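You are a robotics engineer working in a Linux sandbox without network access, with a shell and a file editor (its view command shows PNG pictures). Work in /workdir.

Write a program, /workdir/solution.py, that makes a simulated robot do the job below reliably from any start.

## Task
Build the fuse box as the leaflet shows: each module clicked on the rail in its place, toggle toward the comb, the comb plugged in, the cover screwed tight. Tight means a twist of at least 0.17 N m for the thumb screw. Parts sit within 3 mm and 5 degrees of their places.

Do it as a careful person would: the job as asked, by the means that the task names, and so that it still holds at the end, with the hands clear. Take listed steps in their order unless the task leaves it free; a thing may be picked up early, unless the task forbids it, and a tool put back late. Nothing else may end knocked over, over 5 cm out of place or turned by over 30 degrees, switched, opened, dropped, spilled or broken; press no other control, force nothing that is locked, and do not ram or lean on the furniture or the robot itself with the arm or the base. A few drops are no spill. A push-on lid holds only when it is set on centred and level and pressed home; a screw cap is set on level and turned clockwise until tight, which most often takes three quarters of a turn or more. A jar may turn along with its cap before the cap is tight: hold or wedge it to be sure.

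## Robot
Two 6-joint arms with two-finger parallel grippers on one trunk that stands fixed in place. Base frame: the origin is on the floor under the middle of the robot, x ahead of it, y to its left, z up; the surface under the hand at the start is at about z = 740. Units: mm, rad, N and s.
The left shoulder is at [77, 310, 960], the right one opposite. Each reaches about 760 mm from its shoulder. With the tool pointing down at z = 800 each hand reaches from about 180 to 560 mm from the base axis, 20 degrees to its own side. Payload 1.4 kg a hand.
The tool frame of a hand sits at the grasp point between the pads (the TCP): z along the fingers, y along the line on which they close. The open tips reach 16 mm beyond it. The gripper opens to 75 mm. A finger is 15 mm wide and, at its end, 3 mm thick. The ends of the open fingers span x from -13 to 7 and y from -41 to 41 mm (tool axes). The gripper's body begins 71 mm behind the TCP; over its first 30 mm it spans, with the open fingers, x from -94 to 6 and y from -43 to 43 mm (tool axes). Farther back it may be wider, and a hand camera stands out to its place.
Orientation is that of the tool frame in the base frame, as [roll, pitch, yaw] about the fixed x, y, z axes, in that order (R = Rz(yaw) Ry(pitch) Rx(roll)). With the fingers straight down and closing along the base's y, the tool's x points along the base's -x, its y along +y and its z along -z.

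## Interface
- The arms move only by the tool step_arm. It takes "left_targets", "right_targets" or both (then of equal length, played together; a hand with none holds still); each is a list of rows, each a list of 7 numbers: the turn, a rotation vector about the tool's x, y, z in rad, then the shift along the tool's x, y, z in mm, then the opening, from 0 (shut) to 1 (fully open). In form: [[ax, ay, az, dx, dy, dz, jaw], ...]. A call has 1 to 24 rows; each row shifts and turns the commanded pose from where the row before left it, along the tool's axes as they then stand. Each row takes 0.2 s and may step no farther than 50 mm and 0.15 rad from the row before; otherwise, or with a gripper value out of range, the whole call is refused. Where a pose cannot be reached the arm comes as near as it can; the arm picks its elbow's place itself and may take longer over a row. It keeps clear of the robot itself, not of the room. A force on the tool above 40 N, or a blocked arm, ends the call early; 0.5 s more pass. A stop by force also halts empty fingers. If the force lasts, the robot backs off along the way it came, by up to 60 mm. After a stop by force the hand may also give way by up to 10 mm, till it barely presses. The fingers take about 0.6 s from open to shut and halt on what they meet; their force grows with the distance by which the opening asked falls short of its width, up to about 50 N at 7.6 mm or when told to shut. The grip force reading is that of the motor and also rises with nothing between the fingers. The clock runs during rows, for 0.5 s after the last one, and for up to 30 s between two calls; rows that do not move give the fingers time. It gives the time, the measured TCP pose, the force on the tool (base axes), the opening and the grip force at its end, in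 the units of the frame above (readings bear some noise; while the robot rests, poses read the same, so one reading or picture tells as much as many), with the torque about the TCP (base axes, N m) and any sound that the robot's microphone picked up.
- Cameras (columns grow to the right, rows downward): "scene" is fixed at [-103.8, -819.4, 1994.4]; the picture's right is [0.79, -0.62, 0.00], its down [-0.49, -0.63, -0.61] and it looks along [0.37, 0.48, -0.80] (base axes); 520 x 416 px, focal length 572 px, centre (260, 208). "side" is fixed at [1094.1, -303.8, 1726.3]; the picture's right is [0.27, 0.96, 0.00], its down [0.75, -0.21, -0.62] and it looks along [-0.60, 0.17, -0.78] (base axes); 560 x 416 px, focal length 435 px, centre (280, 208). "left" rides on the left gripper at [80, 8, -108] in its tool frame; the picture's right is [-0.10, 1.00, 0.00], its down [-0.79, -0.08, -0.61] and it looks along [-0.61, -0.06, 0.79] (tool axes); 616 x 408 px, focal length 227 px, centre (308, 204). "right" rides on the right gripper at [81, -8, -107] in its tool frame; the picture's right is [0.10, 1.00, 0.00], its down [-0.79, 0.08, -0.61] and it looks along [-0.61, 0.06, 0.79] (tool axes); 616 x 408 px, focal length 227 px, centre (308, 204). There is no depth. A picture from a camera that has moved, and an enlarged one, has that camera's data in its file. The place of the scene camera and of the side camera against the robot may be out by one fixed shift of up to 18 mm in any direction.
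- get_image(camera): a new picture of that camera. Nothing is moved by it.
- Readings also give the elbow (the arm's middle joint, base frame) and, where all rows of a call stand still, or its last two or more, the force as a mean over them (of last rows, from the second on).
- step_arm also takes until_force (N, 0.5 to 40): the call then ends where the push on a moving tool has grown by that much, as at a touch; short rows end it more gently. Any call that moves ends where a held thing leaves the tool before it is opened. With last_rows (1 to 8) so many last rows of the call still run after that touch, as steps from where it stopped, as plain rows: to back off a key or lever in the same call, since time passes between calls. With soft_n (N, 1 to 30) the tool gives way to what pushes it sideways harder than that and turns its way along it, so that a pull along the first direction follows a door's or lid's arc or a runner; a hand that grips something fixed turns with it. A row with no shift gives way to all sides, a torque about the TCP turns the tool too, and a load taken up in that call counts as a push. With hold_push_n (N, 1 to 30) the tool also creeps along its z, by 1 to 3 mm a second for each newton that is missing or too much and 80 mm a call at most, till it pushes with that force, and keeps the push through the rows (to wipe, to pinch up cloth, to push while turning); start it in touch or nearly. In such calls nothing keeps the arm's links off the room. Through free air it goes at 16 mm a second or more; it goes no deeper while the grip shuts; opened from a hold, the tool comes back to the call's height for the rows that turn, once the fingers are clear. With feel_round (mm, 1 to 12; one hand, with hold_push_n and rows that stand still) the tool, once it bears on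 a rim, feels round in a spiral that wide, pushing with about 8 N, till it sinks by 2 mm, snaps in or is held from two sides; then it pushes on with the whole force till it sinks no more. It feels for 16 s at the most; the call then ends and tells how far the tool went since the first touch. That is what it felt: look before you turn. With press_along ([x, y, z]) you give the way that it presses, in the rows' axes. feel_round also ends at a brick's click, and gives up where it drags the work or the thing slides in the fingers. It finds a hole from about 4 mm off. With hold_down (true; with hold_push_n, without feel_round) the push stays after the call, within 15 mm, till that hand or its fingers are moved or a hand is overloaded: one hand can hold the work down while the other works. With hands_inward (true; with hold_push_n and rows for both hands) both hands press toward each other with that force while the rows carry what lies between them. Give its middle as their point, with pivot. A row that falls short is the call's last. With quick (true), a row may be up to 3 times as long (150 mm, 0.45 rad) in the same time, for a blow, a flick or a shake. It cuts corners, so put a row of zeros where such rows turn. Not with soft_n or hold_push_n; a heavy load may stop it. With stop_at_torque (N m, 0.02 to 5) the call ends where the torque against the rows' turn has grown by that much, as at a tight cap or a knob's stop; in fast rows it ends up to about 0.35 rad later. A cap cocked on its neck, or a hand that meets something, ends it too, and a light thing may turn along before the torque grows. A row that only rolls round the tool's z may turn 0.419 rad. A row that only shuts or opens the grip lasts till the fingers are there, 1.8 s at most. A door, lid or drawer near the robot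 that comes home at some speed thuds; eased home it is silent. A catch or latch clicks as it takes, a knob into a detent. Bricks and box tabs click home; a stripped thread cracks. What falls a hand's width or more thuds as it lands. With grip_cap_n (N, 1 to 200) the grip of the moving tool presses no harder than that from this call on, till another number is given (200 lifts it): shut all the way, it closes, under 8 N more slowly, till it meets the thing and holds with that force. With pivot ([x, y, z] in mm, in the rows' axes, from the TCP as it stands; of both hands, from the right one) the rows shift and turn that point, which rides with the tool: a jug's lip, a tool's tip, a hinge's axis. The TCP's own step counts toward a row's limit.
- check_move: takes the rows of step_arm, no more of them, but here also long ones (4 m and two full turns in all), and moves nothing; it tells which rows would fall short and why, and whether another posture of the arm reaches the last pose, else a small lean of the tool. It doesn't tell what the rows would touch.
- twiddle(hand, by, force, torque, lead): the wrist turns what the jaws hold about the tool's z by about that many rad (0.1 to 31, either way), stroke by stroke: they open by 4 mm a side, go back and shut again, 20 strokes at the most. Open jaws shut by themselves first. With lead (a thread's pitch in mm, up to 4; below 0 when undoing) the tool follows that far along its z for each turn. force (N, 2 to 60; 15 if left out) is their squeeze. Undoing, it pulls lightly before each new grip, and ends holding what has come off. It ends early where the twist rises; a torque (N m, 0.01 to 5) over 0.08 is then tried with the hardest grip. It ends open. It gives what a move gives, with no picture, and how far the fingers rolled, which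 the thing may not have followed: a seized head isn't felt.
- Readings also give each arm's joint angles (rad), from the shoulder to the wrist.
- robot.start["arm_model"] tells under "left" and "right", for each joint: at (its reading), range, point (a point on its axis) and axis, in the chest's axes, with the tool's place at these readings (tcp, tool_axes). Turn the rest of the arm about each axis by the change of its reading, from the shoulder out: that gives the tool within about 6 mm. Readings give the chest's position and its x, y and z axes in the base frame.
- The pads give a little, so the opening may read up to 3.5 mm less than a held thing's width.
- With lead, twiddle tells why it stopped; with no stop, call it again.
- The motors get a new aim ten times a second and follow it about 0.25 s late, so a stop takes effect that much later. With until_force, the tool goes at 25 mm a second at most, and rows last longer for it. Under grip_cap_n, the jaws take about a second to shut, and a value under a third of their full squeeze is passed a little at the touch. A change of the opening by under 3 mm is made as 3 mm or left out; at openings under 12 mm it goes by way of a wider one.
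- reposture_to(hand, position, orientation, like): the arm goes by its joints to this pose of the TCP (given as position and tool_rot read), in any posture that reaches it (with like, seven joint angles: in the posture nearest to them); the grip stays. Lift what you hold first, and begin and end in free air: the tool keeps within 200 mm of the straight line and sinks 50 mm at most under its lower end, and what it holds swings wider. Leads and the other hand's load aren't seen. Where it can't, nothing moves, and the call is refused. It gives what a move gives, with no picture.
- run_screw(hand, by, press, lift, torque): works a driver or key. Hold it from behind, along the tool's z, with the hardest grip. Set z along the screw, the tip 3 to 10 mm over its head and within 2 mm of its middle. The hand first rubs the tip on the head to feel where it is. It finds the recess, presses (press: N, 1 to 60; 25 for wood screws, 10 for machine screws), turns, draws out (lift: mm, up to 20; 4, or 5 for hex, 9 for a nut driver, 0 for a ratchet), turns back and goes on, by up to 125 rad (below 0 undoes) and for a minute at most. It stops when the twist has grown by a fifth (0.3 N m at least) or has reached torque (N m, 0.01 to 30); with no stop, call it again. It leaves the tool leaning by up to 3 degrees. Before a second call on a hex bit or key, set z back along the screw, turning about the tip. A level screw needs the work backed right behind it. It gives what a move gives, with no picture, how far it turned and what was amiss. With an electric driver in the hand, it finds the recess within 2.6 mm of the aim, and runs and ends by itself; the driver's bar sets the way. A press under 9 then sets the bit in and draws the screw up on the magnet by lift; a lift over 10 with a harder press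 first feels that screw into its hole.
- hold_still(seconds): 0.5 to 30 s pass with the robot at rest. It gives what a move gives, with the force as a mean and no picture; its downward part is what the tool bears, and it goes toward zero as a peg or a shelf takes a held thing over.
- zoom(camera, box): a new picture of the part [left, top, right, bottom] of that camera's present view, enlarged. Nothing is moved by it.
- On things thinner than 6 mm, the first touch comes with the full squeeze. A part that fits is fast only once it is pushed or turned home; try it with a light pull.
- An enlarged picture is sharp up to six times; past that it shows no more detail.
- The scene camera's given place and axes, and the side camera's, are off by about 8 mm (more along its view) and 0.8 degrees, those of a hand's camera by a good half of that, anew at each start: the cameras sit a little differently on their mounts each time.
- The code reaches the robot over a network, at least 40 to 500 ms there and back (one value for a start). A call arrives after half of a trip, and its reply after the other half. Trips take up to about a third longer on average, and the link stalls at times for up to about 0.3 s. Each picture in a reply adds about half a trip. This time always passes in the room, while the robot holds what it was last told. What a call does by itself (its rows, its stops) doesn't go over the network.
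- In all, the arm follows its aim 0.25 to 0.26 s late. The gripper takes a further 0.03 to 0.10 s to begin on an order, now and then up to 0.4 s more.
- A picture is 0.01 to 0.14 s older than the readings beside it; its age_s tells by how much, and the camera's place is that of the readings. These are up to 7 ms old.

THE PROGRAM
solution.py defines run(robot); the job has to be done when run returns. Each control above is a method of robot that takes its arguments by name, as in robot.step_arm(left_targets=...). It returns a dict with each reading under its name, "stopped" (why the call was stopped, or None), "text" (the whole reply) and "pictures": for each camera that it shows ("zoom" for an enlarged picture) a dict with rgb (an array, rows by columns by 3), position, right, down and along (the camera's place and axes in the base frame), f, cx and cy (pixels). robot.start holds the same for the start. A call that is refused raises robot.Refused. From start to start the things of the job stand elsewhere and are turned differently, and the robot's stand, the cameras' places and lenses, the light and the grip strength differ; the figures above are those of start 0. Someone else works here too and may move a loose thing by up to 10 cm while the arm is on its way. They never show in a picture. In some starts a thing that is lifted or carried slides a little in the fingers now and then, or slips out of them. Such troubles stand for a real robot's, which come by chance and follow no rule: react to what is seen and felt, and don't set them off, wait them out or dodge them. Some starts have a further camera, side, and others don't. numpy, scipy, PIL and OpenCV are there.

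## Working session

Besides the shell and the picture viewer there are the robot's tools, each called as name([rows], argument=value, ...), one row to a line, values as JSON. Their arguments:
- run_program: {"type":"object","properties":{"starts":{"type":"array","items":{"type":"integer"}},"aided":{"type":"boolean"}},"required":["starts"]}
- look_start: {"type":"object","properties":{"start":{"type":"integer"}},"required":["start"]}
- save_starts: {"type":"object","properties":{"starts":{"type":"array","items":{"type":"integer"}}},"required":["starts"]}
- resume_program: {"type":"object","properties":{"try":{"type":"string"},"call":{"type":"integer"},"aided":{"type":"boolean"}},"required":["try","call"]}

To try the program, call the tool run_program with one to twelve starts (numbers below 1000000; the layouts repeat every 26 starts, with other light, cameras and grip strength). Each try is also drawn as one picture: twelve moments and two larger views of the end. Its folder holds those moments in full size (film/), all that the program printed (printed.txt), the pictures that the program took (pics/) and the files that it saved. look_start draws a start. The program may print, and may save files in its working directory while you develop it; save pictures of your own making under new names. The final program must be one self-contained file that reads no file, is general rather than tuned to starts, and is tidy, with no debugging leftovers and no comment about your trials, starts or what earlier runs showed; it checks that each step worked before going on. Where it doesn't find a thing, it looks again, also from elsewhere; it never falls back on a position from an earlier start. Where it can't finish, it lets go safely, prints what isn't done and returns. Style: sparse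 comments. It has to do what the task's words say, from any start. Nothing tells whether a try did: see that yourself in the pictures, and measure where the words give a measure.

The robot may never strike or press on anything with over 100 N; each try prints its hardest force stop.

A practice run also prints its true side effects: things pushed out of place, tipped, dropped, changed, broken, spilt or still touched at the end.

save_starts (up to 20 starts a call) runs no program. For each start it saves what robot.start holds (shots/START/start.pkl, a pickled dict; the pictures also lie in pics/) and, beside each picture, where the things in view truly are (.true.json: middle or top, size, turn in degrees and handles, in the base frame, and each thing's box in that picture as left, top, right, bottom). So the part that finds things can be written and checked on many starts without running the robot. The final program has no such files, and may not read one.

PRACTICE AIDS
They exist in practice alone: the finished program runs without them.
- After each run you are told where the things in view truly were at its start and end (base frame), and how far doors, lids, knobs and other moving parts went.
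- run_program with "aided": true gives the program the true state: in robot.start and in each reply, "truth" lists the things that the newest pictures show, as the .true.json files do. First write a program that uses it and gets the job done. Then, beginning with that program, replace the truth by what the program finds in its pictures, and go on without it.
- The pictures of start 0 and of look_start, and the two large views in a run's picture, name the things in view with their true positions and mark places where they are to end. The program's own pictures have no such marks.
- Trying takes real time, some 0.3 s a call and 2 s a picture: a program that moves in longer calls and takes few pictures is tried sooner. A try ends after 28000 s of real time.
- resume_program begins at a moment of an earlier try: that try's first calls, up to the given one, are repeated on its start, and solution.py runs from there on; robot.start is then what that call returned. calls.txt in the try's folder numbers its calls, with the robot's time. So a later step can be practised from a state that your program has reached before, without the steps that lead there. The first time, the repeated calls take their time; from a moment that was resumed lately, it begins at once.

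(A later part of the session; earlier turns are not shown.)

```bash
cd /workdir/w/src; cat f_scene.py
```

```text
from e_arm import *

# ---------------------------------------------------------------- what is where

ANY_WAY = ([rot(X * a * DEG) @ rot(Y * b * DEG) for a in range(-90, 91, 30) for b in np.linspace(0, 360, 1 + int(11.9 * math.cos(a * DEG)), False)],
           [rot(X * a * DEG) for a in (25, 50, 70, 115, 150)])


class Thing:
    """mark: a paint that gives it away, where that lies, and its least and greatest area;
    rests: the ways it can lie, as turns about x and y, likeliest first; spins: its symmetry about z;
    twin: the axis of a half turn after which it looks much the same; goal: its place in the box."""

    def __init__(self, name, shape, mark=None, rests=((0, 0),), spins=1, twin=None, goal=None, weight=0.0):
        self.name, self.shape, self.mark, self.goal, self.weight = name, shape, mark, goal, weight
        self.rests = [rot(X * a * DEG) @ rot(Y * b * DEG) for a, b in rests]
        self.spins = [turn(Z * 2 * math.pi * k / spins) for k in range(spins)]
        self.twin = None if twin is None else turn(twin * math.pi, shape.middle)
        self.T, self.last, self.fast, self.seated, self.shunned = None, None, False, False, []

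    def lose(self, T):
        self.T, self.last = None, apply(T, self.shape.middle)

    def turns(self, rest):
        """Distinct orientations in one way of lying, a few millimetres apart."""
        full = 2 * math.pi / (len(self.spins) if abs(rest[2, 2]) > 0.99 else 1)
        steps = math.ceil(full / max(7 * DEG, min(30 * DEG, 9 / self.shape.radius)))
        return [rot(Z * full * k / steps) @ rest for k in range(steps)]

    @property
    def middle(self):
        return apply(self.T, self.shape.middle)

    def resting(self, R, xy, level=TABLE):
        middle = R @ self.shape.middle
        return pose((xy[0] - middle[0], xy[1] - middle[1], level - (self.shape.corners @ R[2]).min()), R)

    def reversal(self, view, T, others=()):
        """How much darker a view is where the part's black pieces would be if it were turned round."""
        if self.twin is None:
            return 0.0
        uv = view.project(apply(T, self.shape.corners))
        grid = np.stack(np.meshgrid(*np.linspace(uv.min(axis=0), uv.max(axis=0), 48).T), axis=-1).reshape(-1, 2)
        grid = grid[view.inside(grid)]
        if not len(grid):
            return 0.0
        rays, black = view.rays(grid), []
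        for U in (T, T @ self.twin):
            back = inv(U) @ view.eye.T
            depth, paint, _ = self.shape.cast(back[:3, 3], rays @ back[:3, :3].T, faces=True)
            black.append((paint == PAINT["black"]) & ~view.hidden(rays / np.maximum(depth, 1e-4)[:, None], others))
        light = view.sample(grid[:, None])[:, 0].max(axis=1) + 15
        own, turned = light[black[0] & ~black[1]], light[black[1] & ~black[0]]
        if min(len(own), len(turned)) < 4:
            return 0.0
        return math.log(np.median(own) / np.median(turned)) * min(1.0, min(len(own), len(turned)) / 25)

    def is_reversed(self, view, T, others=()):
        evidence = self.reversal(view, T, others)
        if evidence: print("reversal", self.name, evidence)
        return evidence > 0.3

    def flattened(self, T):
        """The pose turned to lie flat, if it nearly does."""
        up = max((R[2] @ S[:3, :3] for R in self.rests for S in self.spins), key=lambda v: v @ T[2, :3])
        if angle_between(up, T[2, :3]) > 11 * DEG:
            return None
        return turn(rotvec(swing(T[:3, :3] @ up, Z)), apply(T, self.shape.middle)) @ T


class Calibration:
    """Kalman filter over the joint offsets and camera tilts of both arms, with the box as the landmark."""

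    SPREAD = np.array([15, 30, 30, 40, 30, 40, 6, 6, 6]) / 1000
    JITTER = np.array([1.5, 1.5, 2.0, 2.0, 2.0, 2.0]) / 1000

    def __init__(self, arms, box):
        self.arms, self.box = arms, box
        self.P = np.diag(np.concatenate([self.SPREAD, self.SPREAD, [0, 0, 0]]) ** 2)
        self.forget_box()

    def forget_box(self):
        self.P[18:], self.P[:, 18:] = 0, 0
        self.P[18:, 18:] = np.diag([80, 80, 0.5]) ** 2

    def slopes(self, view, point):
        """How a point that is fixed to the camera moves with each unknown of its arm."""
        places, axes, T = view.arm.kin.chain(view.joints + view.arm.offset)
        places, axes = np.vstack([places] + [T[:3, 3]] * 3), np.vstack([axes, T[:3, :3].T])
        return np.vstack([np.cross(axes, point - places).T, axes.T])

    def doubt(self, view, point):
        own = 9 * self.arms.index(view.arm)
        J = self.slopes(view, point)[:3]
        return math.sqrt(np.trace(J @ self.P[own:own + 9, own:own + 9] @ J.T))

    def correct(self, view, seen):
        """Takes in where a view shows the box. Returns how surprising that was."""
        arm, box, own = view.arm, self.box, 9 * self.arms.index(view.arm)
        relative, about = inv(view.eye.T) @ seen.T, shift(*seen.about)
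        self.P[own:own + 6, own:own + 6] += np.eye(6) * 0.0005 ** 2
        offset, mount, place, d = arm.offset, arm.mount, box.T, np.zeros(21)
        for k in range(3):
            T = view.eye.T @ relative @ about
            J, H = self.slopes(view, T[:3, 3]), np.zeros((6, 21))
            H[:, own:own + 9], H[[0, 1, 5], [18, 19, 20]] = -J, 1
            noise = seen.covariance + (J[:, :6] * self.JITTER ** 2) @ J[:, :6].T + np.diag([0.4] * 3 + [0.003] * 3) ** 2
            error = pose_error(T, box.T @ about) + H @ d
            S = np.linalg.inv(H @ self.P @ H.T + noise)
            surprise = math.sqrt(error @ S @ error / 6)
            if k == 0 and surprise > 3.5:
                kept = self.P.copy()
                self.forget_box()
                S = np.linalg.inv(H @ self.P @ H.T + noise)
                if error @ S @ error / 6 > 10:
                    self.P = kept
                    return surprise
            gain = self.P @ H.T @ S
            d = gain @ error
            arm.offset, arm.mount = offset + d[own:own + 6], turn(d[own + 6:own + 9]) @ mount
            box.T = shift(d[18], d[19]) @ turn(Z * d[20], apply(place, seen.about)) @ place
            arm.aim_view(view)
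        other, d = self.arms[1 - own // 9], d[9 - own:18 - own]
        other.offset, other.mount = other.offset + d[:6], turn(d[6:]) @ other.mount
        self.P = self.P - gain @ H @ self.P
        self.P = (self.P + self.P.T) / 2
        return surprise


def levelled(T):
    return pose((*T[:2, 3], TABLE), rot(Z * heading(T[:3, 0])))


def shifted_guesses(view, shape, T, mm, turns, others):
    """Poses near T, best first, that a coarse search over shifts and turns suggests."""
    middle = apply(T, shape.middle)
    finder = Finder(view, shape, middle, mm)
    found = [finder.slide(turn(Z * deg * DEG, middle) @ T, others) for deg in turns]
    return [T for _, T in sorted(found, key=lambda f: -f[0])]


class Scene:
    def __init__(self, robot):
        self.arms = [Arm(robot, "left"), Arm(robot, "right")]
        self.box = Thing("box", BOX)
        self.boards = [Thing("breaker board", BREAKER_BOARD), Thing("cover board", COVER_BOARD)]
        self.bars = [Thing(c + " bar", BARS[c], (c, (0, 0, 18), 250, 3200), ((0, 0), (90, 0), (180, 0), (0, 90)), 2, X,
                           shift(e * SOCKET_X, SOCKET_Y, FLOOR)) for c, e in (("blue", -1), ("green", 1))]
        sides, ends = ((0, 90), (0, -90)), ((90, 0), (-90, 0))
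        self.module = Thing("earth leakage module", MODULE, ("white", (0, 0, 32), 1200, 11000), sides + ((0, 0),) + ends,
                            twin=Z, goal=shift(-3 * PITCH, RAIL_Y, SEAT), weight=1.5)
        self.breakers = [Thing(c + " breaker", BREAKERS[c], (c, (0, 0, 66), 100, 2200), ((0, 0),) + sides + ends,
                               twin=Z, goal=shift((k - 1.5) * PITCH, RAIL_Y, SEAT), weight=0.8) for k, c in enumerate(RATINGS)]
        self.comb = Thing("comb", COMB, ("black", (0, -10, 17), 350, 3800), ((90, 0), (0, 0), (-133, 0), (35, 0)),
                          goal=shift(PITCH / 2, RAIL_Y + PIN_Y, SEAT + SHOULDER - PIN_HOLE))
        self.cover = Thing("cover", COVER, ("yellow", (-85, 56, COVER_TOP), 70, 600),
                           goal=shift(0, 0, LID - COVER_TOP), weight=2.0)
        self.screws = [Thing("thumb screw", SCREW, ("black", (0, 0, 24), 170, 1000), ((0, 0), (180, 0), (90, 0)), 12,
                             goal=shift(e * POST_X, 0, LID - SHAFT)) for e in (-1, 1)]
        self.parts = self.bars + [self.module] + self.breakers + [self.comb, self.cover] + self.screws
        self.things = [self.box] + self.boards + self.parts
        self.calibration = Calibration(self.arms, self.box)
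        self.assembly = BOX

    def place_of(self, thing):
        for arm in self.arms:
            if arm.part is thing:
                return arm.T @ arm.grasp
        return self.box.T @ thing.goal if thing.seated else thing.T

    def solids(self, without=(), swell=0.0):
        known = [t for t in self.things if t not in without and self.place_of(t) is not None]
        return [(t.shape, self.place_of(t), swell) for t in known] + [(TRUNK, np.eye(4), swell)]

    def seat(self, thing, seated=True):
        """Counts a part as belonging to the box, by which the box is then seen too."""
        thing.seated = seated
        solids = BOX.solids + [s.moved(t.goal) for t in self.parts if t.seated for s in t.shape.solids]
        if self.cover.seated:
            solids = [s for s in solids if (np.abs(s.corners).max(axis=0) > (129, 84, LID - 1)).any()]
        self.assembly = Shape(solids)

    def loose(self, swell, without=()):
        return self.solids([self.box, *without] + [t for t in self.parts if t.seated], swell)

    def fit_box(self, view, T, mm, others):
        for reach in (mm, 4):
            guess = Guess(T, 20, 5, BOX.middle)
            fit([(view, self.assembly, guess, others)], reach)
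            T = guess.T
        score, count = agreement(view, self.assembly, T, others)
        return score * (count > 60), guess

    def see_box(self, view, mm=6.0):
        """Fits the box in a view and updates the calibration. Returns the box's pose as that view shows it."""
        box, others = self.box, self.loose(2.0)
        best, seen = 0.0, None
        for mm in (max(mm, min(60, 2.5 * self.calibration.doubt(view, box.middle))), 45):
            tries = shifted_guesses(view, self.assembly, box.T, mm, (0, -4, 4), others)[:2] + [box.T] if mm > 9 else [box.T]
            best, seen = max([(best, seen)] + [self.fit_box(view, T, min(mm, 12), others) for T in tries], key=lambda f: f[0])
            if best > 0.47:
                break
        if best < 0.35:
            print("box not seen", best)
            return None
        relative = inv(view.eye.T) @ seen.T
        before = pose_error(seen.T, box.T)
        surprise = self.calibration.correct(view, seen)
        print("box", view.arm.name, round(best, 2), "off", before[:3], before[3:] * 1000, "surprise", round(surprise, 1))
        return view.eye.T @ relative

    def ground(self, points, margin=2.0):
        """The height of the table, a board or the box under each point."""
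        floor = np.full(len(points), TABLE)
        inner = (COVER.high[:2], LID) if self.cover.seated else (COVER.high[:2] - 4, FLOOR)
        for thing, half, height in [(t, t.shape.high[:2], BOARD) for t in self.boards] + [(self.box, BOX.high[:2], BASE), (self.box, *inner)]:
            if thing.T is not None:
                floor[np.all(np.abs(apply(inv(thing.T), points)[:, :2]) < half - margin, axis=1)] = TABLE + height
        return floor

    def put_on_ground(self, thing):
        points = apply(thing.T, thing.shape.skin)
        sunk = (self.ground(points) - points[:, 2]).max()
        if abs(sunk) < 6:
            thing.T = shift(z=sunk) @ thing.T

    def dropped(self, thing, T, eye):
        """The pose moved along the line of sight until it rests on the table or a board."""
        ray, moved = apply(T, thing.shape.middle) - eye, T
        for _ in range(2):
            points = apply(moved, thing.shape.skin)
            floor = self.ground(points, 6) if thing in self.parts else TABLE
            moved = shift(*ray * (floor - points[:, 2]).max() / min(ray[2], -20)) @ moved
        return moved if abs(moved[2, 3] - T[2, 3]) < 18 else T

    def fit_resting(self, view, thing, T, mm, others):
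        """Fits a thing that may lean, and takes it to lie flat unless that fits worse."""
        shape, eye, score = thing.shape, view.eye.T[:3, 3], 0.0
        if thing in self.parts:
            free = Guess(self.dropped(thing, T, eye), (15, 15, 4), (5, 5, 12), shape.middle)
            fit([(view, shape, free, others)], mm)
            score, T, mm = agreement(view, shape, free.T, others)[0], free.T, 3
        flat = thing.flattened(T)
        if flat is not None:
            bound = Guess(self.dropped(thing, flat, eye), (15, 15, 2.5), (0.6, 0.6, 12), shape.middle)
            fit([(view, shape, bound, others)], mm)
            flat_score = agreement(view, shape, bound.T, others)[0]
            if flat_score > score - 0.04:
                return flat_score, bound.T
        return score, T

    def fit_leaning(self, view, thing, T, others):
        """Fits a part closely; where it shows poorly, also tries whether it leans on an edge."""
        found = [self.fit_resting(view, thing, T, 3, others)]
        if found[0][0] < 0.55 and thing in self.parts and np.ptp(self.ground(apply(T, thing.shape.corners))) > 0:
            for axis in T[:3, :3].T[np.abs(T[2, :3]) < 0.7]:
                for deg in (-13, 13):
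                    score, leaning = self.fit_resting(view, thing, turn(axis * deg * DEG, apply(T, thing.shape.middle)) @ T, 5, others)
                    found.append((score - 0.04, leaning))
        return max(found, key=lambda f: f[0])

    def track(self, view, thing, mm=6.0):
        """Corrects the pose of a resting thing. Returns how well the view shows it there."""
        others = self.solids([thing], 1.0)
        tries = [thing.T] + (shifted_guesses(view, thing.shape, thing.T, mm, (0, -10, 10), others)[:2] if mm > 6 else [])
        score, T = max((self.fit_resting(view, thing, T, min(mm, 5), others) for T in tries), key=lambda f: f[0])
        score, T = self.fit_leaning(view, thing, T, others)
        if thing.is_reversed(view, T, others):
            score, T = self.fit_resting(view, thing, T @ thing.twin, 3, others)
        print("track", thing.name, round(score, 2), pose_error(T, thing.T)[:3], "z", round(apply(T, thing.shape.corners)[:, 2].min(), 1))
        if score > 0.3:
            thing.T = T
        return score

    def track_around(self, view, thing):
        """Corrects the poses of whatever lies close to a thing."""
        for near in self.boards + self.parts:
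            if near is not thing and near.T is not None and self.place_of(near) is near.T:
                if clearance([(near.shape, near.T)], [(thing.shape, thing.T)], 35) < 35:
                    others, shape = self.solids([near], 1.0), near.shape
                    guess = Guess(near.T, (8, 8, 4), (0.4, 0.4, 2), np.clip(apply(inv(near.T), thing.middle), shape.low, shape.high))
                    fit([(view, shape, guess, others)], 11)
                    score, count = agreement(view, shape, guess.T, others)
                    print("around", near.name, score, count, agreement(view, shape, near.T, others)[0], guess.offset()[:3])
                    snap(view, [(shape, guess.T, others)], "around " + near.name)
                    if count > 40 and score > max(0.28, agreement(view, shape, near.T, others)[0] + 0.05):
                        near.T = levelled(guess.T) if near in self.boards else guess.T
                        if near in self.parts:
                            self.put_on_ground(near)

    def see_held(self, view):
        """Corrects the pose of the part in the fingers. Returns how well the view shows it there."""
        arm = view.arm
        shape, own, others = arm.part.shape, copy.copy(view), [(self.assembly, inv(arm.T) @ self.box.T, 0.0)]
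        own.eye = Guess(arm.mount)
        before = agreement(own, shape, arm.grasp, others)[0]
        found = [(before + 0.035, arm.grasp)]
        for mm, slid in ((3, 0), (8, 0), (6, 7), (6, 13)):
            if slid and max(f[0] for f in found) > 0.45:
                break
            T = shift(*-slid * arm.T[2, :3]) @ arm.grasp
            for reach in (mm, 2):
                guess = Guess(T, (mm, 0.7, mm), (1.5, 1.5 * mm, 1.5), apply(inv(T), (0, 0, 6)))
                fit([(own, shape, guess, others)], reach)
                T = guess.T
            found.append((agreement(own, shape, T, others)[0] - (mm + 2 * slid) / 500, T))
        score, T = max(found, key=lambda f: f[0])
        print("held", arm.part.name, before, score, pose_error(T, arm.grasp) * [1, 1, 1, 57, 57, 57])
        if score > 0.28:
            arm.grasp = T
        return score

    @staticmethod
    def see_offered(view, back, T, mm):
        """Fits a part that one hand holds out to the other, in the taker's view and by the taker's fingers
        in the giver's. Returns the score and the part's pose."""
        taker, giver, shape = view.arm, back.arm, back.arm.part.shape
        M, hand, tips = inv(giver.mount) @ giver.grasp, inv(giver.mount), fingers(taker.width)
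        offer = Shape([s.moved(M) for s in shape.solids] + [s.moved(hand) for s in fingers(giver.width).solids])
        expected, found = T @ inv(M), []
        for start in [expected] + (shifted_guesses(view, offer, expected, mm, (0,), []) if mm > 6 else []):
            eye = back.eye = Guess(expected, 5, 2, apply(M, shape.middle))
            eye.T = start
            for reach in (min(mm, 8), 3):
                palm, near = [(PALM, eye.T @ hand, 2.0)], [(shape, eye.T @ M, 1.0), (PALM, taker.T, 2.0)]
                fit([(view, offer, eye, palm), (back, tips, Guess(taker.T), near)], reach)
            scores = agreement(view, offer, eye.T, palm)[0], agreement(back, tips, taker.T, near)[0]
            found.append((scores[0] + 0.5 * scores[1], scores, eye.T))
        _, scores, back.eye.T = max(found, key=lambda f: f[0])
        snap(view, [(offer, back.eye.T, palm)], "offered")
        snap(back, [(tips, taker.T, near)], "offered")
        print("offered", *scores, pose_error(back.eye.T @ M, T) * [1, 1, 1, 57, 57, 57])
        return max(scores), back.eye.T @ M

    def search(self, view, thing, uv, mm, others, rests, level=TABLE + 6):
        """For each way of lying, the best pose of a thing whose mark shows near a pixel, with its score."""
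        shape, point, tries = thing.shape, thing.mark[1], []
        finder = Finder(view, shape, view.on_level(uv, level + point[2]), mm)
        for rank, rest in enumerate(rests):
            for R in thing.turns(rest):
                T = thing.resting(R, (0, 0), level)
                mark = apply(T, point)
                score, T = finder.slide(shift(*view.on_level(uv, mark[2]) - mark) @ T, others)
                tries.append((score, rank, T))
        tries.sort(key=lambda t: -t[0])
        found = []
        for rank in [r for r in range(len(rests)) if r < len(thing.rests) or r in list(dict.fromkeys(t[1] for t in tries))[:8]]:
            own = [T for score, r, T in tries if r == rank and score > max(0.04, (0.75 if rank else 0.55) * tries[0][0])]
            fits = [self.fit_resting(view, thing, T, np.clip(shape.radius / 8, 3, 14), others) for T in own[:2 if rank else 4]]
            for _, T in sorted(fits, key=lambda f: -f[0])[:1 if rank else 2]:
                score, T = self.fit_resting(view, thing, T, 3, others)
                if 0.2 < score < 0.45:
                    score, T = self.fit_leaning(view, thing, T, others)
                found.append((score, 0.04 * min(rank, 2), T))
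        return found

    def sightings(self, views, thing, others):
        """Patches that may be a thing's mark and that no known thing accounts for, the best seen first."""
        paint, point, least, most = thing.mark
        known = [(s, T, 3.0) for s, T, _ in others if s not in (BREAKER_BOARD, COVER_BOARD)]
        out = []
        for view in views:
            for uv, area in view.blobs(paint):
                p = view.on_level(uv, TABLE + 6 + point[2])
                scale, ray = view.scale(p), unit(p - view.eye.T[:3, 3])
                if not (120 < p[0] < 800 and abs(p[1]) < 740 and least < area / scale ** 2 < most):
                    continue
                if view.inside(uv) and not view.hidden(1.5 * apply(inv(view.eye.T), [p]), known)[0]:
                    rim = view.project(p + min(thing.shape.radius, 110) * np.array([X, -X, Y, -Y, 0.5 * Z, 0 * Z]))
                    shown = view.inside(rim) & ~view.hidden(view.rays(rim) * 400, [])
                    out.append((min(scale, 2.4) * ray[2] ** 2 * shown.mean() ** 2, view, uv, p))
        return sorted(out, key=lambda s: -s[0])

    @staticmethod
    def shown_at(view, thing, others, T=None):
        """The pose of a thing as one view shows it."""
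        guess = Guess(thing.T if T is None else T, (5, 5, 3), 0.8, thing.shape.middle)
        fit([(view, thing.shape, guess, others)], 7)
        return guess.T

    def support(self, views, thing, T, others):
        """How well all views together bear out a pose."""
        total, weight = 0.0, 0.35
        for view in views:
            outline = Outline(view, thing.shape, T, others)
            if outline.count > 15:
                score, count = agreement(view, thing.shape, self.shown_at(view, thing, others, T), others)
                share = min(1.0, count / 120) * min(1.0, view.scale(T[:3, 3]) / 1.7) * outline.shown
                share *= view.inside(view.project(apply(T, thing.shape.skin))).mean()
                total, weight = total + share * score, weight + share
        return total / weight

    def weigh(self, views, thing, found, others):
        """The pose among those found in one view that all views bear out best, with its score."""
        top = max((score for score, _, _ in found), default=0)
        return max([(self.support(views, thing, T, others) - penalty, T) for score, penalty, T in found
                    if score > max(0.28, top - 0.1) and clearance([(thing.shape, shift(z=4) @ T)], others) > -5],
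                   key=lambda f: f[0], default=(0.0, None))

    def accept(self, views, thing, score, T, others):
        if score > 0.2:
            thing.T = T
            if thing.twin is not None and sum(thing.reversal(view, self.shown_at(view, thing, others), others) for view in views) > 0.1:
                thing.T = thing.T @ thing.twin
        print("detect", thing.name, round(score, 2), T is not None and (apply(T, thing.shape.middle), T[2, :3]))
        return score

    def detect(self, views, thing, rests=None):
        """Finds a part in any of the views. Returns how well they show it."""
        others, best, tried = self.solids([thing], 1.0), (0.0, None), []
        for _, view, uv, p in self.sightings(views, thing, others)[:16]:
            near = [v for v, q in tried if np.linalg.norm(p - q) < 32]
            if view in near or len(near) > 2:
                continue
            tried.append((view, p))
            found = self.search(view, thing, uv, 16, others, rests or thing.rests)
            best = max(best, self.weigh(views, thing, found, others), key=lambda f: f[0])
            if best[0] > 0.42:
                break
        return self.accept(views, thing, *best, others)

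    def rummage(self, views, thing):
        """Finds a part that has fallen and may lie any way round, also in the box or on other things."""
        others = self.solids([thing], 1.0)
        best = (0.0, None) if thing.T is None else (self.support(views, thing, thing.T, others) + 0.02, thing.T)
        around = thing.last + np.array(list(itertools.product((-45, 0, 45), (-45, 0, 45), [0])))
        tops = [apply(T, s.corners)[:, 2].max() for s, T, _ in others if s is not TRUNK and s.distance(apply(inv(T), around * [1, 1, 0] + [0, 0, TABLE + 60]), 30).min() < 25]
        levels = [self.ground(around).max() + 5] + [top - 12 for top in [max(tops, default=0)] if top > self.ground(around).max() + 35]
        tries = [(view, uv, 20, TABLE + 10) for _, view, uv, _ in self.sightings(views, thing, others)[:3]]
        tries += [(view, view.project([*thing.last[:2], level + 15]), 85, level) for view in views[:3] for level in levels]
        for view, uv, mm, level in tries:
            if best[0] < 0.42 and view.inside(uv):
                found = self.search(view, thing, uv, mm, others, thing.rests + ANY_WAY[thing.shape is SCREW], level)
                best = max(best, self.weigh(views, thing, found, others), key=lambda f: f[0])
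        return self.accept(views, thing, *best, others)

    def recheck(self, view, near):
        """Forgets the loose parts near a place that a view should show and does not."""
        for thing in self.parts:
            if thing.T is not None and self.place_of(thing) is thing.T and not thing.fast:
                others = self.solids([thing], 1.0)
                outline = Outline(view, thing.shape, thing.T, others)
                if np.linalg.norm((thing.middle - near)[:2]) < 190 and outline.count > 50 and outline.shown > 0.5:
                    score = agreement(view, thing.shape, self.shown_at(view, thing, others), others)[0]
                    if score < 0.3 and self.track(view, thing, 12) < 0.3:
                        thing.lose(thing.T)

    def sweep(self, views, thing, near, facing, others):
        """The likeliest poses, view by view, of a large thing that stands on the table near a place."""
        near = np.array([*near[:2], TABLE + BOARD])
        for view in views:
            if view.inside(view.project(near), -100):
                finder = Finder(view, thing.shape, near, 50)
                tries = [finder.slide(thing.resting(rot(Z * (facing + deg * DEG)), near[:2] + (x, y)), others)
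                         for x, y, deg in itertools.product((-80, 0, 80), (-80, 0, 80), range(-20, 21, 5))]
                for _, T in sorted(tries, key=lambda f: -f[0])[:4]:
                    yield view, T

    def detect_box(self, views):
        best = 0.35
        for near in itertools.product((620, 400), (0, -200, 200)):
            for view, T in self.sweep(views, self.box, near, -math.pi / 2, []):
                score, guess = self.fit_box(view, T, 14, [])
                if score > best:
                    best, self.box.T = score, levelled(guess.T)
            if self.box.T is not None:
                break
        print("detect box", round(best, 2))

    def detect_board(self, views, board, near):
        others = self.solids([board], 1.0)
        found = [self.fit_resting(view, board, self.fit_resting(view, board, T, 14, others)[1], 5, others)
                 for view, T in self.sweep(views, board, near, heading(self.box.T[:3, 0]), others)]
        found = [(self.support(views, board, T, others), T) for _, T in sorted(found, key=lambda f: -f[0])[:6]]
        score, T = max(found, key=lambda f: f[0], default=(0, None))
        if score > 0.15:
            board.T = levelled(T)
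        print("detect", board.name, round(score, 2))

    def refine(self, views, thing):
        """Fits a known part anew in the view that shows it best."""
        others = self.solids([thing], 1.0)
        self.track(max(views, key=lambda v: Outline(v, thing.shape, thing.T, others, most=2000).count), thing)

    def balance(self, views):
        """Takes the colour cast out of each camera, by the white floor of the box."""
        floor = apply(self.box.T, list(itertools.product(range(-95, 96, 5), (-60, -50, -40, 15, 22), [FLOOR])))
        for arm in self.arms:
            own, colours = [v for v in views if v.arm is arm], [np.zeros((0, 3))]
            for view in own:
                uv = view.project(floor)
                uv = uv[view.inside(uv) & ~view.hidden(apply(inv(view.eye.T), floor), [])].astype(int)
                colours.append(view.rgb[uv[:, 1], uv[:, 0]])
            colours = np.vstack(colours)
            colours = colours[colours.max(axis=1) < 240]
            if len(colours) > 40:
                white = np.median(colours, axis=0)
                arm.gains = np.array([0.96, 1.005, 1.035]) * white.mean() / white
            for view in own:
                view.balance(arm.gains)

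    def calibrate(self, views):
        for view in views:
            view.arm.aim_view(view)
            if view.inside(view.project(self.box.middle), -50):
                self.see_box(view, 15)
        for view in views:
            view.arm.aim_view(view)

    def detect_all(self, views):
        """Looks for everything that is not yet known."""
        tall = [t for t in [self.cover] + self.breakers if t.T is None]
        for thing in tall:
            self.detect(views, thing, thing.rests[:1])
        for board, on_it in zip(self.boards, (self.breakers, [self.cover])):
            middles = [t.middle for t in on_it if t.T is not None]
            if board.T is None and middles:
                self.detect_board(views, board, np.mean(middles, axis=0) + 50 * (Y if len(on_it) == 1 else X))
        for thing in tall:
            if thing.T is not None:
                self.refine(views, thing)
        for thing in self.parts:
            if thing.T is None:
                self.detect(views, thing, thing.rests[:2] if thing in self.bars else None)
```

```bash
cd /workdir/w/src; cat g_plan.py
```

```text
from f_scene import *

# ---------------------------------------------------------------- grasps

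class Grasps:
    """The ways to pinch a shape, as tool poses in its frame.

    A pinch is a point, the closing axis, the width, the depths of the fingertips beyond the point,
    a cost, and whether the part can be fitted in that grip."""

    def __init__(self, shape, pinches, side=1.5):
        rows, part = [], [(shape, np.eye(4))]
        for point, axis, width, depths, cost, fitting in pinches:
            axis = unit(axis)
            first = unit(np.cross(axis, np.cross(-Z, axis))) if abs(axis[2]) < 0.9 else Y
            for k, flip, (rank, depth) in itertools.product(range(24), (1, -1), enumerate(depths)):
                G = tool_pose(point, rot(axis * k * 15 * DEG) @ first, flip * axis) @ shift(-side, 0, depth - 16)
                if (clearance([(fingers(width + 1.5), G)], part, 2) > -0.3 and clearance([(HAND, G)], part, 6) > 5
                        and clearance([(fingers(min(75, width + 8)), G)], part, 2) > 0.5):
                    blind = max(0.0, COVER_TOP + 65 - apply(G, (80, 0, -108))[2]) / 4 if shape is COVER else 0.0
                    rows.append((G, point, width, cost + 0.7 * rank + blind, fitting))
        self.G, self.point, self.width, self.cost, self.fitting = (np.array(column) for column in zip(*rows))
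        self._crowded = {}

    def crowded(self, taker):
        """A quick test of which grasps are in the way of a second hand."""
        if taker not in self._crowded:
            M = inv(self.G[taker]) @ self.G
            out = M[:, 2, 2] > 0.6
            for k in np.flatnonzero(~out):
                tips, body = apply(M[k], fingers(self.width[k], self.width[k] + 8).skin), apply(M[k], HAND.skin[::2])
                out[k] = (fingers(self.width[taker], self.width[taker] + 12).distance(tips, 4).min() < 3
                          or HAND.distance(np.vstack([tips, body]), 25).min() < 24.9)
            self._crowded[taker] = out
        return self._crowded[taker]


def module_pinches(width):
    high = (-11, 11) if width > 30 else ()
    return ([((0, 0, 63), Y, 44.8, (8,), 0, True), ((0, 0, 38), X, width, (10,), 0.5, False), ((0, 0, 58), X, width, (10,), 1, False)]
            + [((x, 0, z), Y, 44.8, (5,), 1.5, False) for x in high for z in (62, 68)]
            + [((x, y, 25), Z, SHOULDER, (5,), 2, False) for x in high or (0,) for y in (-32, 32, -37, 37)]
            + [((x, y, z), Y, 23.1, (2,), 8, False) for x in high or (0,) for y in (-29.45, 29.45) for z in (1.5, 3)])


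PINCHES = {
    MODULE: module_pinches(35.4),
    COMB: [((0, -10.9, 18), Y, 6.6, (4.5, 2), 0, True), ((0, -10.9, 20), Y, 6.6, (1.5,), 2.5, False)]
    + [((0, -4.5, 13.5), (0, 0.65, -0.76), 29, (2,), 8, False)] + [((x, 0, 2.5), X, 3.4, (4, 2.5), 5, False) for x in (0, -36, 36)]
    + [((x, -10.9, 18), Y, 6.6, (4.5, 2), 2, False) for x in (-25, 25, -48, 48)]
    + [((x, 0, 6.1), Z, 11.8, (6, 4), 1 + abs(x) / 36, False) for x in PITCH * np.arange(-3, 4)],
    COVER: [((x, y, 63.5), Y, 6.2, (6, 4), abs(y) / 20 + abs(x) / 8, True) for x in (0, -25, 25) for y in RIBS_Y],
    SCREW: [(p, rot(Z * deg * DEG) @ Y, width, depths, cost, cost == 0) for deg in range(0, 180, 30)
            for p, width, depths, cost in (((0, 0, 24), 24.4, (4,), 0), ((0, 0, 7), 4.4, (6,), 3))],
    **{shape: module_pinches(17.5) for shape in BREAKERS.values()},
    **{shape: [((x, 0, 21), Y, 11.9, (8, 4), abs(x) / 20, x == 0) for x in (0, -24, 24)]
       + [((x, 0, 14), Z, 28, (2.5,), 1 + abs(x) / 20, False) for x in (0, -24, 24)]
       + [((0, 0, 7), Y, 11.9, (7,), 2, False), ((0, 0, 21), X, 70, (7,), 9, False), ((0, 0, 14), X, 70, (3,), 9, False)] for shape in BARS.values()},
}


Step = collections.namedtuple("Step", "arm pinch tool end kind")


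def tilt_of(tools):
    return np.degrees(np.arccos(np.clip(-tools[..., 2, 2], -1, 1)))


# ---------------------------------------------------------------- planning

class Planner:
    """Plans the arms' ways, and the chain of grasps that takes a part to its place."""

    REGRASP, HANDOVER, DROP, BACK = 8.0, 14.0, 90.0, 45.0
    SITES = list(itertools.product(range(270, 560, 30), range(-480, 481, 30)))
    AIR = [tool_pose((350, 0, 990), d, rot(unit(d) * deg * DEG) @ unit(np.cross(d, (0.3, 0.5, 0.8))))
           for d in np.array(list(itertools.product((-1, 0, 1), repeat=3)), float) if d.any() for deg in range(0, 360, 30)]

    def __init__(self, scene):
        self.scene, self.arms, self.tables = scene, scene.arms, {}
        self.random, self.mishaps = np.random.default_rng(1), 0

    def grasps(self, thing):
        shape = BREAKERS["red"] if thing in self.scene.breakers else BARS["blue"] if thing in self.scene.bars else thing.shape
        if shape not in self.tables:
            self.tables[shape] = Grasps(shape, PINCHES[shape], 0 if shape is SCREW else 1.5)
        return self.tables[shape]

    @staticmethod
    def limbs(arm, q):
        points, axes, T = arm.kin.chain(q)
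        down = rot(axes[1] * q[1:4].sum()) @ -Z
        return [(HAND, T), (FOREARM, tool_pose(points[2], points[3] - points[2], axes[1])), (WRIST, tool_pose(points[3], down, axes[1]))]

    def obstacles(self, arm, without=(), alone=False):
        other = self.arms[arm is self.arms[0]]
        fixed = self.scene.solids([*without, arm.part]) + [(BACKDROP, np.eye(4))]
        return fixed if alone else fixed + self.limbs(other, other.q) + [(fingers(other.width), other.T)]

    @staticmethod
    def above(bodies):
        return min(apply(T, shape.corners)[:, 2].min() for shape, T in bodies) - TABLE

    def fits(self, arm, T, width, obstacles, wider=16, own=None, tight=1.2):
        """The cost of the tightness of a grasp, on its way in and with the fingers open or shut."""
        least, jaw = 6.0, self.opening(T, width, wider, own)
        for back in (0, 18, self.BACK) if jaw else ():
            limbs = self.limbs(arm, arm.kin.reach(T @ shift(z=-back), arm.offset))
            tips = [(fingers(jaw if back else width, jaw), limbs[0][1])]
            least = min(least, clearance(limbs, obstacles, 12) - 5, clearance(tips, obstacles, 6))
            if least < tight:
                break
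        return 0.5 * (6 - least) if jaw and least >= tight else np.inf

    @staticmethod
    def opening(T, width, wider=16, own=None):
        """How far the fingers open to pass over a part, or None if they cannot."""
        for jaw in np.minimum(75, width + wider + np.array([0, 8, 18])):
            if own is None or all(clearance([(fingers(jaw), T @ shift(z=-d))], [own], 3) > min(2, (75 - width) / 3) for d in (0, 10)):
                return float(jaw)
        return None

    def strain(self, arm, tools, level=None, lax=0.0):
        """The cost of tool poses by reach, and by the room that they leave above the ground."""
        inside = arm.kin.inverse(tools, arm.offset)[1]
        cost = np.where(inside > 0.035 - lax / 80, 4 * np.maximum(0, 1 - inside / 0.25) ** 2, np.inf)
        if level is not None:
            tips, body = (np.min(tools[..., 2, :3] @ s.corners.T, axis=-1) + tools[..., 2, 3] - level for s in (fingers(30), HAND))
            cost += np.where((tips > 1.2 - lax) & (body > 7 - lax), np.maximum(0, 25 - body) / 8 + np.maximum(0, 4 - tips) / 2, np.inf)
        return cost

    def crowd(self, thing, keep_clear):
        """What a part must not be set down on or near. The cover may rest on a board."""
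        return self.scene.solids([thing] + self.scene.boards * (thing is self.scene.cover)) + list(keep_clear or ())

    def sites(self, thing, keep_clear=None):
        """The roomiest places for a part on either side of the table."""
        shape, others, sites = thing.shape, self.crowd(thing, keep_clear), []
        radius = np.sort(shape.high - shape.low)[1:].mean() / 2
        points = np.array([(x, y, z) for x, y in self.SITES for z in (TABLE + 6, TABLE + 42)])
        room = np.min([s.distance(apply(inv(T), points), radius + 90) for s, T, _ in others], axis=0).reshape(-1, 2).min(axis=1)
        merit = np.where(room > radius + 14, room - 0.25 * np.abs(points[::2, 0] - 340) - 0.05 * np.abs(points[::2, 1]), -np.inf)
        for k in np.argsort(-merit)[:np.isfinite(merit).sum()]:
            near = [q for q in sites if (q[1] > 0) == (points[2 * k, 1] > 0)]
            if len(near) < 2 + 2 * (shape is COVER) and all(np.linalg.norm(points[2 * k] - q) > 70 for q in near):
                sites.append(points[2 * k])
        return sites

    def landing(self, arm):
        """A tool pose that puts the held part down as near and as flat as the hand allows, or None."""
        thing, T, options = arm.part, arm.T @ arm.grasp, []
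        upright, places = pose(R=swing(arm.T[:3, 2], -Z) @ T[:3, :3]), [apply(T, thing.shape.middle)] + self.sites(thing)
        flats = [pose(R=swing(T[:3, :3] @ rest[2], Z) @ T[:3, :3]) for rest in thing.rests]
        for p, flat, share, deg in itertools.product(places, flats, (0, 0.3, 0.6, 1), range(0, 360, 30)):
            end = thing.resting(rot(Z * deg * DEG) @ blend(flat, upright, share)[:3, :3], p)
            level = self.scene.ground(apply(end, thing.shape.corners)).max()
            tool = shift(z=level - TABLE) @ end @ inv(arm.grasp)
            fall = max(0.0, level + 3 - apply(tool, fingers(arm.width + 14).corners)[:, 2].min())
            tool, (far, angle) = shift(z=fall) @ tool, gap(tool, arm.T)
            cost = self.strain(arm, tool, level) + far / 40 + 2 * angle + fall / 2 + 20 * share * gap(flat, upright)[1]
            options.append((float(cost) + max(0.0, np.linalg.norm(p[:2]) - 560) / 6 + 100 * (level > TABLE + BOARD), tool))
        obstacles = self.obstacles(arm, alone=True)
        for cost, tool in sorted(options, key=lambda o: o[0]):
            if cost < 100 and clearance([(thing.shape, shift(z=4) @ tool @ arm.grasp)], obstacles, 3) > 2:
                if self.fits(arm, tool, arm.width, obstacles, 12) < np.inf:
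                    return tool
        return None

    def stands(self, thing, keep_clear):
        """Poses in which a part may be set down, in all turns."""
        scene, shape, others, out = self.scene, thing.shape, self.crowd(thing, keep_clear), []
        rests = [R for R in thing.rests[:1 if shape is COMB else 3] if abs(R[2]).max() > 0.99 and (R[2, 2] > -0.5 or shape is SCREW)]
        for p, R, deg in itertools.product(self.sites(thing, keep_clear), rests, range(0, 20 if shape is SCREW else 360, 20)):
            T = thing.resting(rot(Z * deg * DEG) @ R, p)
            T[2, 3] += scene.ground(apply(T, shape.skin)).max() - TABLE
            if clearance([(shape, T)], others, 15) > 14 and clearance([(shape, shift(z=2) @ T)], scene.solids(scene.parts), 2) > 0:
                out.append(T)
        return out

    def approaches(self, arm, thing, table):
        """Tool poses for each grasp of a resting part, square to it or askew, with their costs."""
        out = unit((thing.middle - arm.kin.points[0]) * [1, 1, 0])
        skews = np.array([pose(R=rot(np.cross(out, Z) * lean * DEG) @ rot(Z * yaw * DEG))
                          for lean in (0, 6, 12, 19, 26, 34, 42, 50) for yaw in (0, -12, 12, -25, 25)])
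        square, points = thing.T @ table.G, apply(thing.T, table.point)
        tools = skews @ square[:, None]
        tools[..., :3, 3] += points[:, None] - np.einsum("vij,gj->gvi", skews[:, :3, :3], points)
        askew = np.degrees(np.arccos(np.clip(np.sum(tools[..., :3, 1] * square[:, None, :3, 1], axis=-1), -1, 1)))
        turned = np.degrees(np.arccos(np.clip((np.trace(skews, axis1=1, axis2=2) - 2) / 2, -1, 1)))
        cost = askew * (0.35 + table.width[:, None] / 30 + (thing.shape is SCREW)) + 0.15 * turned + (tilt_of(tools) / 35) ** 2
        cost[table.width[:, None] * np.sin(askew * DEG) > 12] = np.inf
        return tools, cost + self.strain(arm, tools, self.scene.ground(thing.middle[None])[0] - 0.5)

    def chain(self, thing, keep_clear=None, shunned=(), without=()):
        """The cheapest series of Steps that takes a part to its place in the box, or with keep_clear
        to anywhere on the table away from those shapes. None if there is none. Each mishap shuffles the costs a little."""
        table, anywhere = self.grasps(thing), keep_clear is not None
        holder = next((arm for arm in self.arms if arm.part is thing), None)
        G, lax, dice = table.G.copy(), np.zeros((2, len(table.G))), np.random.default_rng(self.mishaps)
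        price = table.cost + min(self.mishaps, 4) * dice.random(len(G))
        if holder:
            G[holder.pinch], lax[self.arms.index(holder), holder.pinch] = inv(holder.grasp), 4
        else:
            self.scene.put_on_ground(thing)
        goals = [] if anywhere else [self.scene.box.T @ thing.goal @ S for S in thing.spins]
        stands = self.stands(thing, keep_clear)
        air = [T @ shift(*-thing.shape.middle) for T in self.AIR[::12 if thing.shape is SCREW else 1]]
        poses, kind = np.array(goals + stands + air), np.repeat(["fit", "stand", "air"], [len(goals), len(stands), len(air)])
        obstacles = self.obstacles(self.arms[0], [thing, *without], alone=True)
        cost = np.empty((2, len(G), len(poses)), np.float32)
        for (a, arm), (p, T) in itertools.product(enumerate(self.arms), enumerate(poses)):
            tools = T @ G
            if kind[p] == "air":
                free = (tools[:, 1, 2] * arm.sign < 0.05) & (arm.kin.inverse(tools, arm.offset)[1] > 0.12 - lax[a] / 60)
                cost[a, :, p] = np.where(free, self.strain(arm, tools, TRUNK.solids[0].corners[:, 2].max()), np.inf)
            elif kind[p] == "stand":
                cost[a, :, p] = (tilt_of(tools) / 35) ** 2 + self.strain(arm, tools, TABLE, lax[a])
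            else:
                upright = table.fitting & (tilt_of(tools) < 50)
                strain = 2 * self.strain(arm, tools) + self.strain(arm, shift(z=22) @ tools)
                cost[a, :, p] = np.where(upright, (tilt_of(tools) / 12) ** 2 + strain, np.inf)
                for g in np.flatnonzero(np.isfinite(cost[a, :, p])):
                    cost[a, g, p] += self.fits(arm, tools[g], table.width[g], obstacles, 9)
        cost += min(self.mishaps, 4) * dice.random(len(poses)).astype(np.float32) * (kind != "fit")
        if holder:
            picks, entry = None, np.full((2, len(G), 1), np.inf)
            entry[self.arms.index(holder), holder.pinch] = 0
        else:
            picks, entry = map(np.array, zip(*(self.approaches(arm, thing, table) for arm in self.arms)))
            for arm, g in shunned:
                entry[self.arms.index(arm), g] += 12
        checked, banned = set(), np.zeros((len(G), len(G)), bool)
        for _ in range(120):
            value, choices = self.values(table, price, cost, kind, banned, anywhere)
            for _ in range(600):
                total = entry + ((value if holder else np.minimum(value, self.DROP)) + price)[..., None]
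                a, g, v = np.unravel_index(total.argmin(), total.shape)
                if not np.isfinite(total[a, g, v]):
                    return None
                if holder or (a, g, -1 - v) in checked:
                    break
                checked.add((a, g, -1 - v))
                entry[a, g, v] += self.fits(self.arms[a], picks[a, g, v], table.width[g], obstacles, own=(thing.shape, thing.T))
            else:
                return None
            steps, sound, pick = [], True, None if holder else picks[a, g, v]
            if not np.isfinite(value[a, g]):
                return [Step(self.arms[a], g, pick, None, "anyhow")]
            for p, b, h in choices(a, g):
                arm, T = self.arms[a], poses[p]
                steps.append(Step(arm, g, pick, T, kind[p]))
                for c, k in [(a, g), (b, h)][:1 + (h >= 0)] if kind[p] == "stand" else []:
                    if (c, k, p) not in checked:
                        checked.add((c, k, p))
                        extra = self.fits(self.arms[c], T @ G[k], table.width[k], obstacles)
                        cost[c, k, p] += extra
                        if extra > 1.5:
                            cost[c][:, np.linalg.norm(poses[:, :2, 3] - T[:2, 3], axis=1) < 60] += 0.15
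                            sound = False
                if kind[p] == "air" and self.clash(G[g], table.width[g], G[h], table.width[h]):
                    banned[g, h], sound = True, False
                elif kind[p] == "air" and not self.can_meet(arm, T @ G[g], T @ G[h], obstacles):
                    cost[a, g, p], sound = np.inf, False
                a, g, pick = b, h, T @ G[h]
            if sound:
                return steps
        return None

    @staticmethod
    def clash(A, width, B, second_width):
        """Whether a second hand cannot come to a part beside the first."""
        first = [(fingers(width, width + 8), A)]
        second = [(fingers(second_width, second_width + 12), B @ shift(z=-d)) for d in (0, 20)]
        return (clearance([(HAND, A)], second + [(HAND, B)]) < 24.9 or clearance(first, [(HAND, B)]) < 24.9
                or clearance(first, second, 4) < 3)

    def can_meet(self, giver, A, B, obstacles):
        taker, first = self.arms[giver is self.arms[0]], self.limbs(giver, giver.kin.inverse(A)[0])
        for back in (0, 60):
            q, inside = taker.kin.inverse(B @ shift(z=-back), taker.offset)
            second = self.limbs(taker, q)
            if inside < 0.02 or clearance(first, second) < 22 or clearance(first + second, obstacles) < 20:
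                return False
        return giver.kin.inverse(A @ shift(z=-45), giver.offset)[1] > 0.02

    def values(self, table, price, cost, kind, banned, anywhere):
        """Works back from the goal: what it costs to go on from each grasp of each arm, and the choices on the way."""
        stand, air = np.flatnonzero(kind == "stand"), np.flatnonzero(kind == "air")
        ends, count = stand if anywhere else np.flatnonzero(kind == "fit"), len(table.G)
        value, choice = np.full((2, count), np.inf), np.full((2, count, 3), -1)
        levels, on_table = [], cost[:, :, stand]

        def offer(a, total, poses, arms, grasps):
            if len(poses):
                best = total.argmin(axis=1)
                better = total[np.arange(count), best] < value[a] - 1e-3
                value[a, better] = total[better, best[better]]
                choice[a, better] = np.column_stack(np.broadcast_arrays(poses, arms, grasps))[best[better]]

        for a in (0, 1):
            offer(a, cost[a][:, ends], ends, -1, -1)
        for _ in range(3):
            levels.append(choice.copy())
            fresh = (value + price).astype(np.float32)
            onward = (on_table + fresh[..., None]).reshape(2 * count, len(stand))
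            for a in (0, 1):
                offer(a, on_table[a] + onward.min(axis=0) + self.REGRASP, stand, *np.divmod(onward.argmin(axis=0), count))
                for h in np.argsort(fresh[1 - a])[:min(10 + 14 * len(levels[1:]), np.isfinite(fresh[1 - a]).sum())]:
                    usable = air[np.isfinite(cost[1 - a, h, air])]
                    total = cost[a][:, usable] + (cost[1 - a, h, usable] + fresh[1 - a, h] + self.HANDOVER)
                    total[table.crowded(h) | banned[:, h]] = np.inf
                    offer(a, total, usable, 1 - a, h)

        def choices(a, g):
            for level in [choice] + levels[::-1]:
                if g >= 0:
                    p, a, g = level[a, g]
                    yield p, a, g
        return value, choices

    def room(self, arm, q, obstacles):
        bodies = self.limbs(arm, q)
        T = bodies[0][1]
        bodies += [(fingers(max(arm.width, arm.jaw)), T)] + ([(arm.part.shape, T @ arm.grasp)] if arm.part else [])
        return min(self.above(bodies), clearance(bodies, obstacles, 60))

    def route(self, arm, goal):
        """Joint angles, row by row, of a free way to the given ones."""
        start, obstacles = arm.q, self.obstacles(arm)
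        ends = [(q, min(self.room(arm, q, obstacles), 18) - 2.5) for q in (start, goal)]
        levers = np.array([700, 700, 480, 300, 250, 150]) + (140 if arm.part is self.scene.cover else 0)

        def advance(a, b):
            """How far the straight way from a to b is free, as a share of it."""
            t, done, length = 0.0, 0.0, np.linalg.norm((b - a) * levers) + 1e-6
            while done < 1:
                q = a + t * (b - a)
                spare = self.room(arm, q, obstacles) - min([18] + [least + 0.08 * np.linalg.norm((q - e) * levers) for e, least in ends])
                if spare < 0:
                    break
                done, t = t, min(1.0, t + (spare + 8) / length)
            return done

        def moved(q, up, back=0.0):
            return arm.kin.reach(shift(z=up) @ arm.kin.forward(q) @ shift(z=-back), arm.offset)

        def rows(corners):
            return [q for a, b in zip(corners, corners[1:]) for q in eased(a, b, levers)]

        for lifts in ((0, 0), (0, 60), (60, 0), (60, 60), (0, 130), (130, 60), (60, 130), (130, 130)):
            corners = [start] + [moved(q, mm) for q, mm in zip((start, goal), lifts) if mm] + [goal]
            if all(advance(a, b) == 1 for a, b in zip(corners, corners[1:])):
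                return rows(corners)
        trees = [[start]], [[goal]]
        for k in range(240):
            own, other = trees[k % 2], trees[1 - k % 2]
            target = moved(own[self.random.integers(len(own))][-1], self.random.uniform(0, 120), self.random.uniform(0, 90))
            target = arm.kin.clamp(target + self.random.normal(0, 0.35 * self.random.random(), 6) - arm.offset) + arm.offset
            for tree in (own, other):
                branch = min(tree, key=lambda b: np.linalg.norm((b[-1] - target) * levers))
                share = advance(branch[-1], target)
                target = branch[-1] + (share if share == 1 else 0.8 * share) * (target - branch[-1])
                if share < 0.1:
                    break
                tree.append(branch + [target])
            else:
                if share == 1:
                    rest, corners = trees[0][-1][1:] + trees[1][-1][-2::-1], [start]
                    while rest:
                        far = next(i for i in range(len(rest) - 1, -1, -1) if i == 0 or advance(corners[-1], rest[i]) == 1)
                        corners, rest = corners + [rest[far]], rest[far + 1:]
                    return rows(corners)
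        return None


def eased(a, b, levers):
    steps = int(max(np.linalg.norm((b - a) * levers) / 40, np.abs(b - a).max() / 0.085)) + 2
    return [a + (b - a) * (0.5 * t + 0.25 - 0.25 * math.cos(math.pi * t)) for t in np.arange(1, steps + 1) / steps]
```

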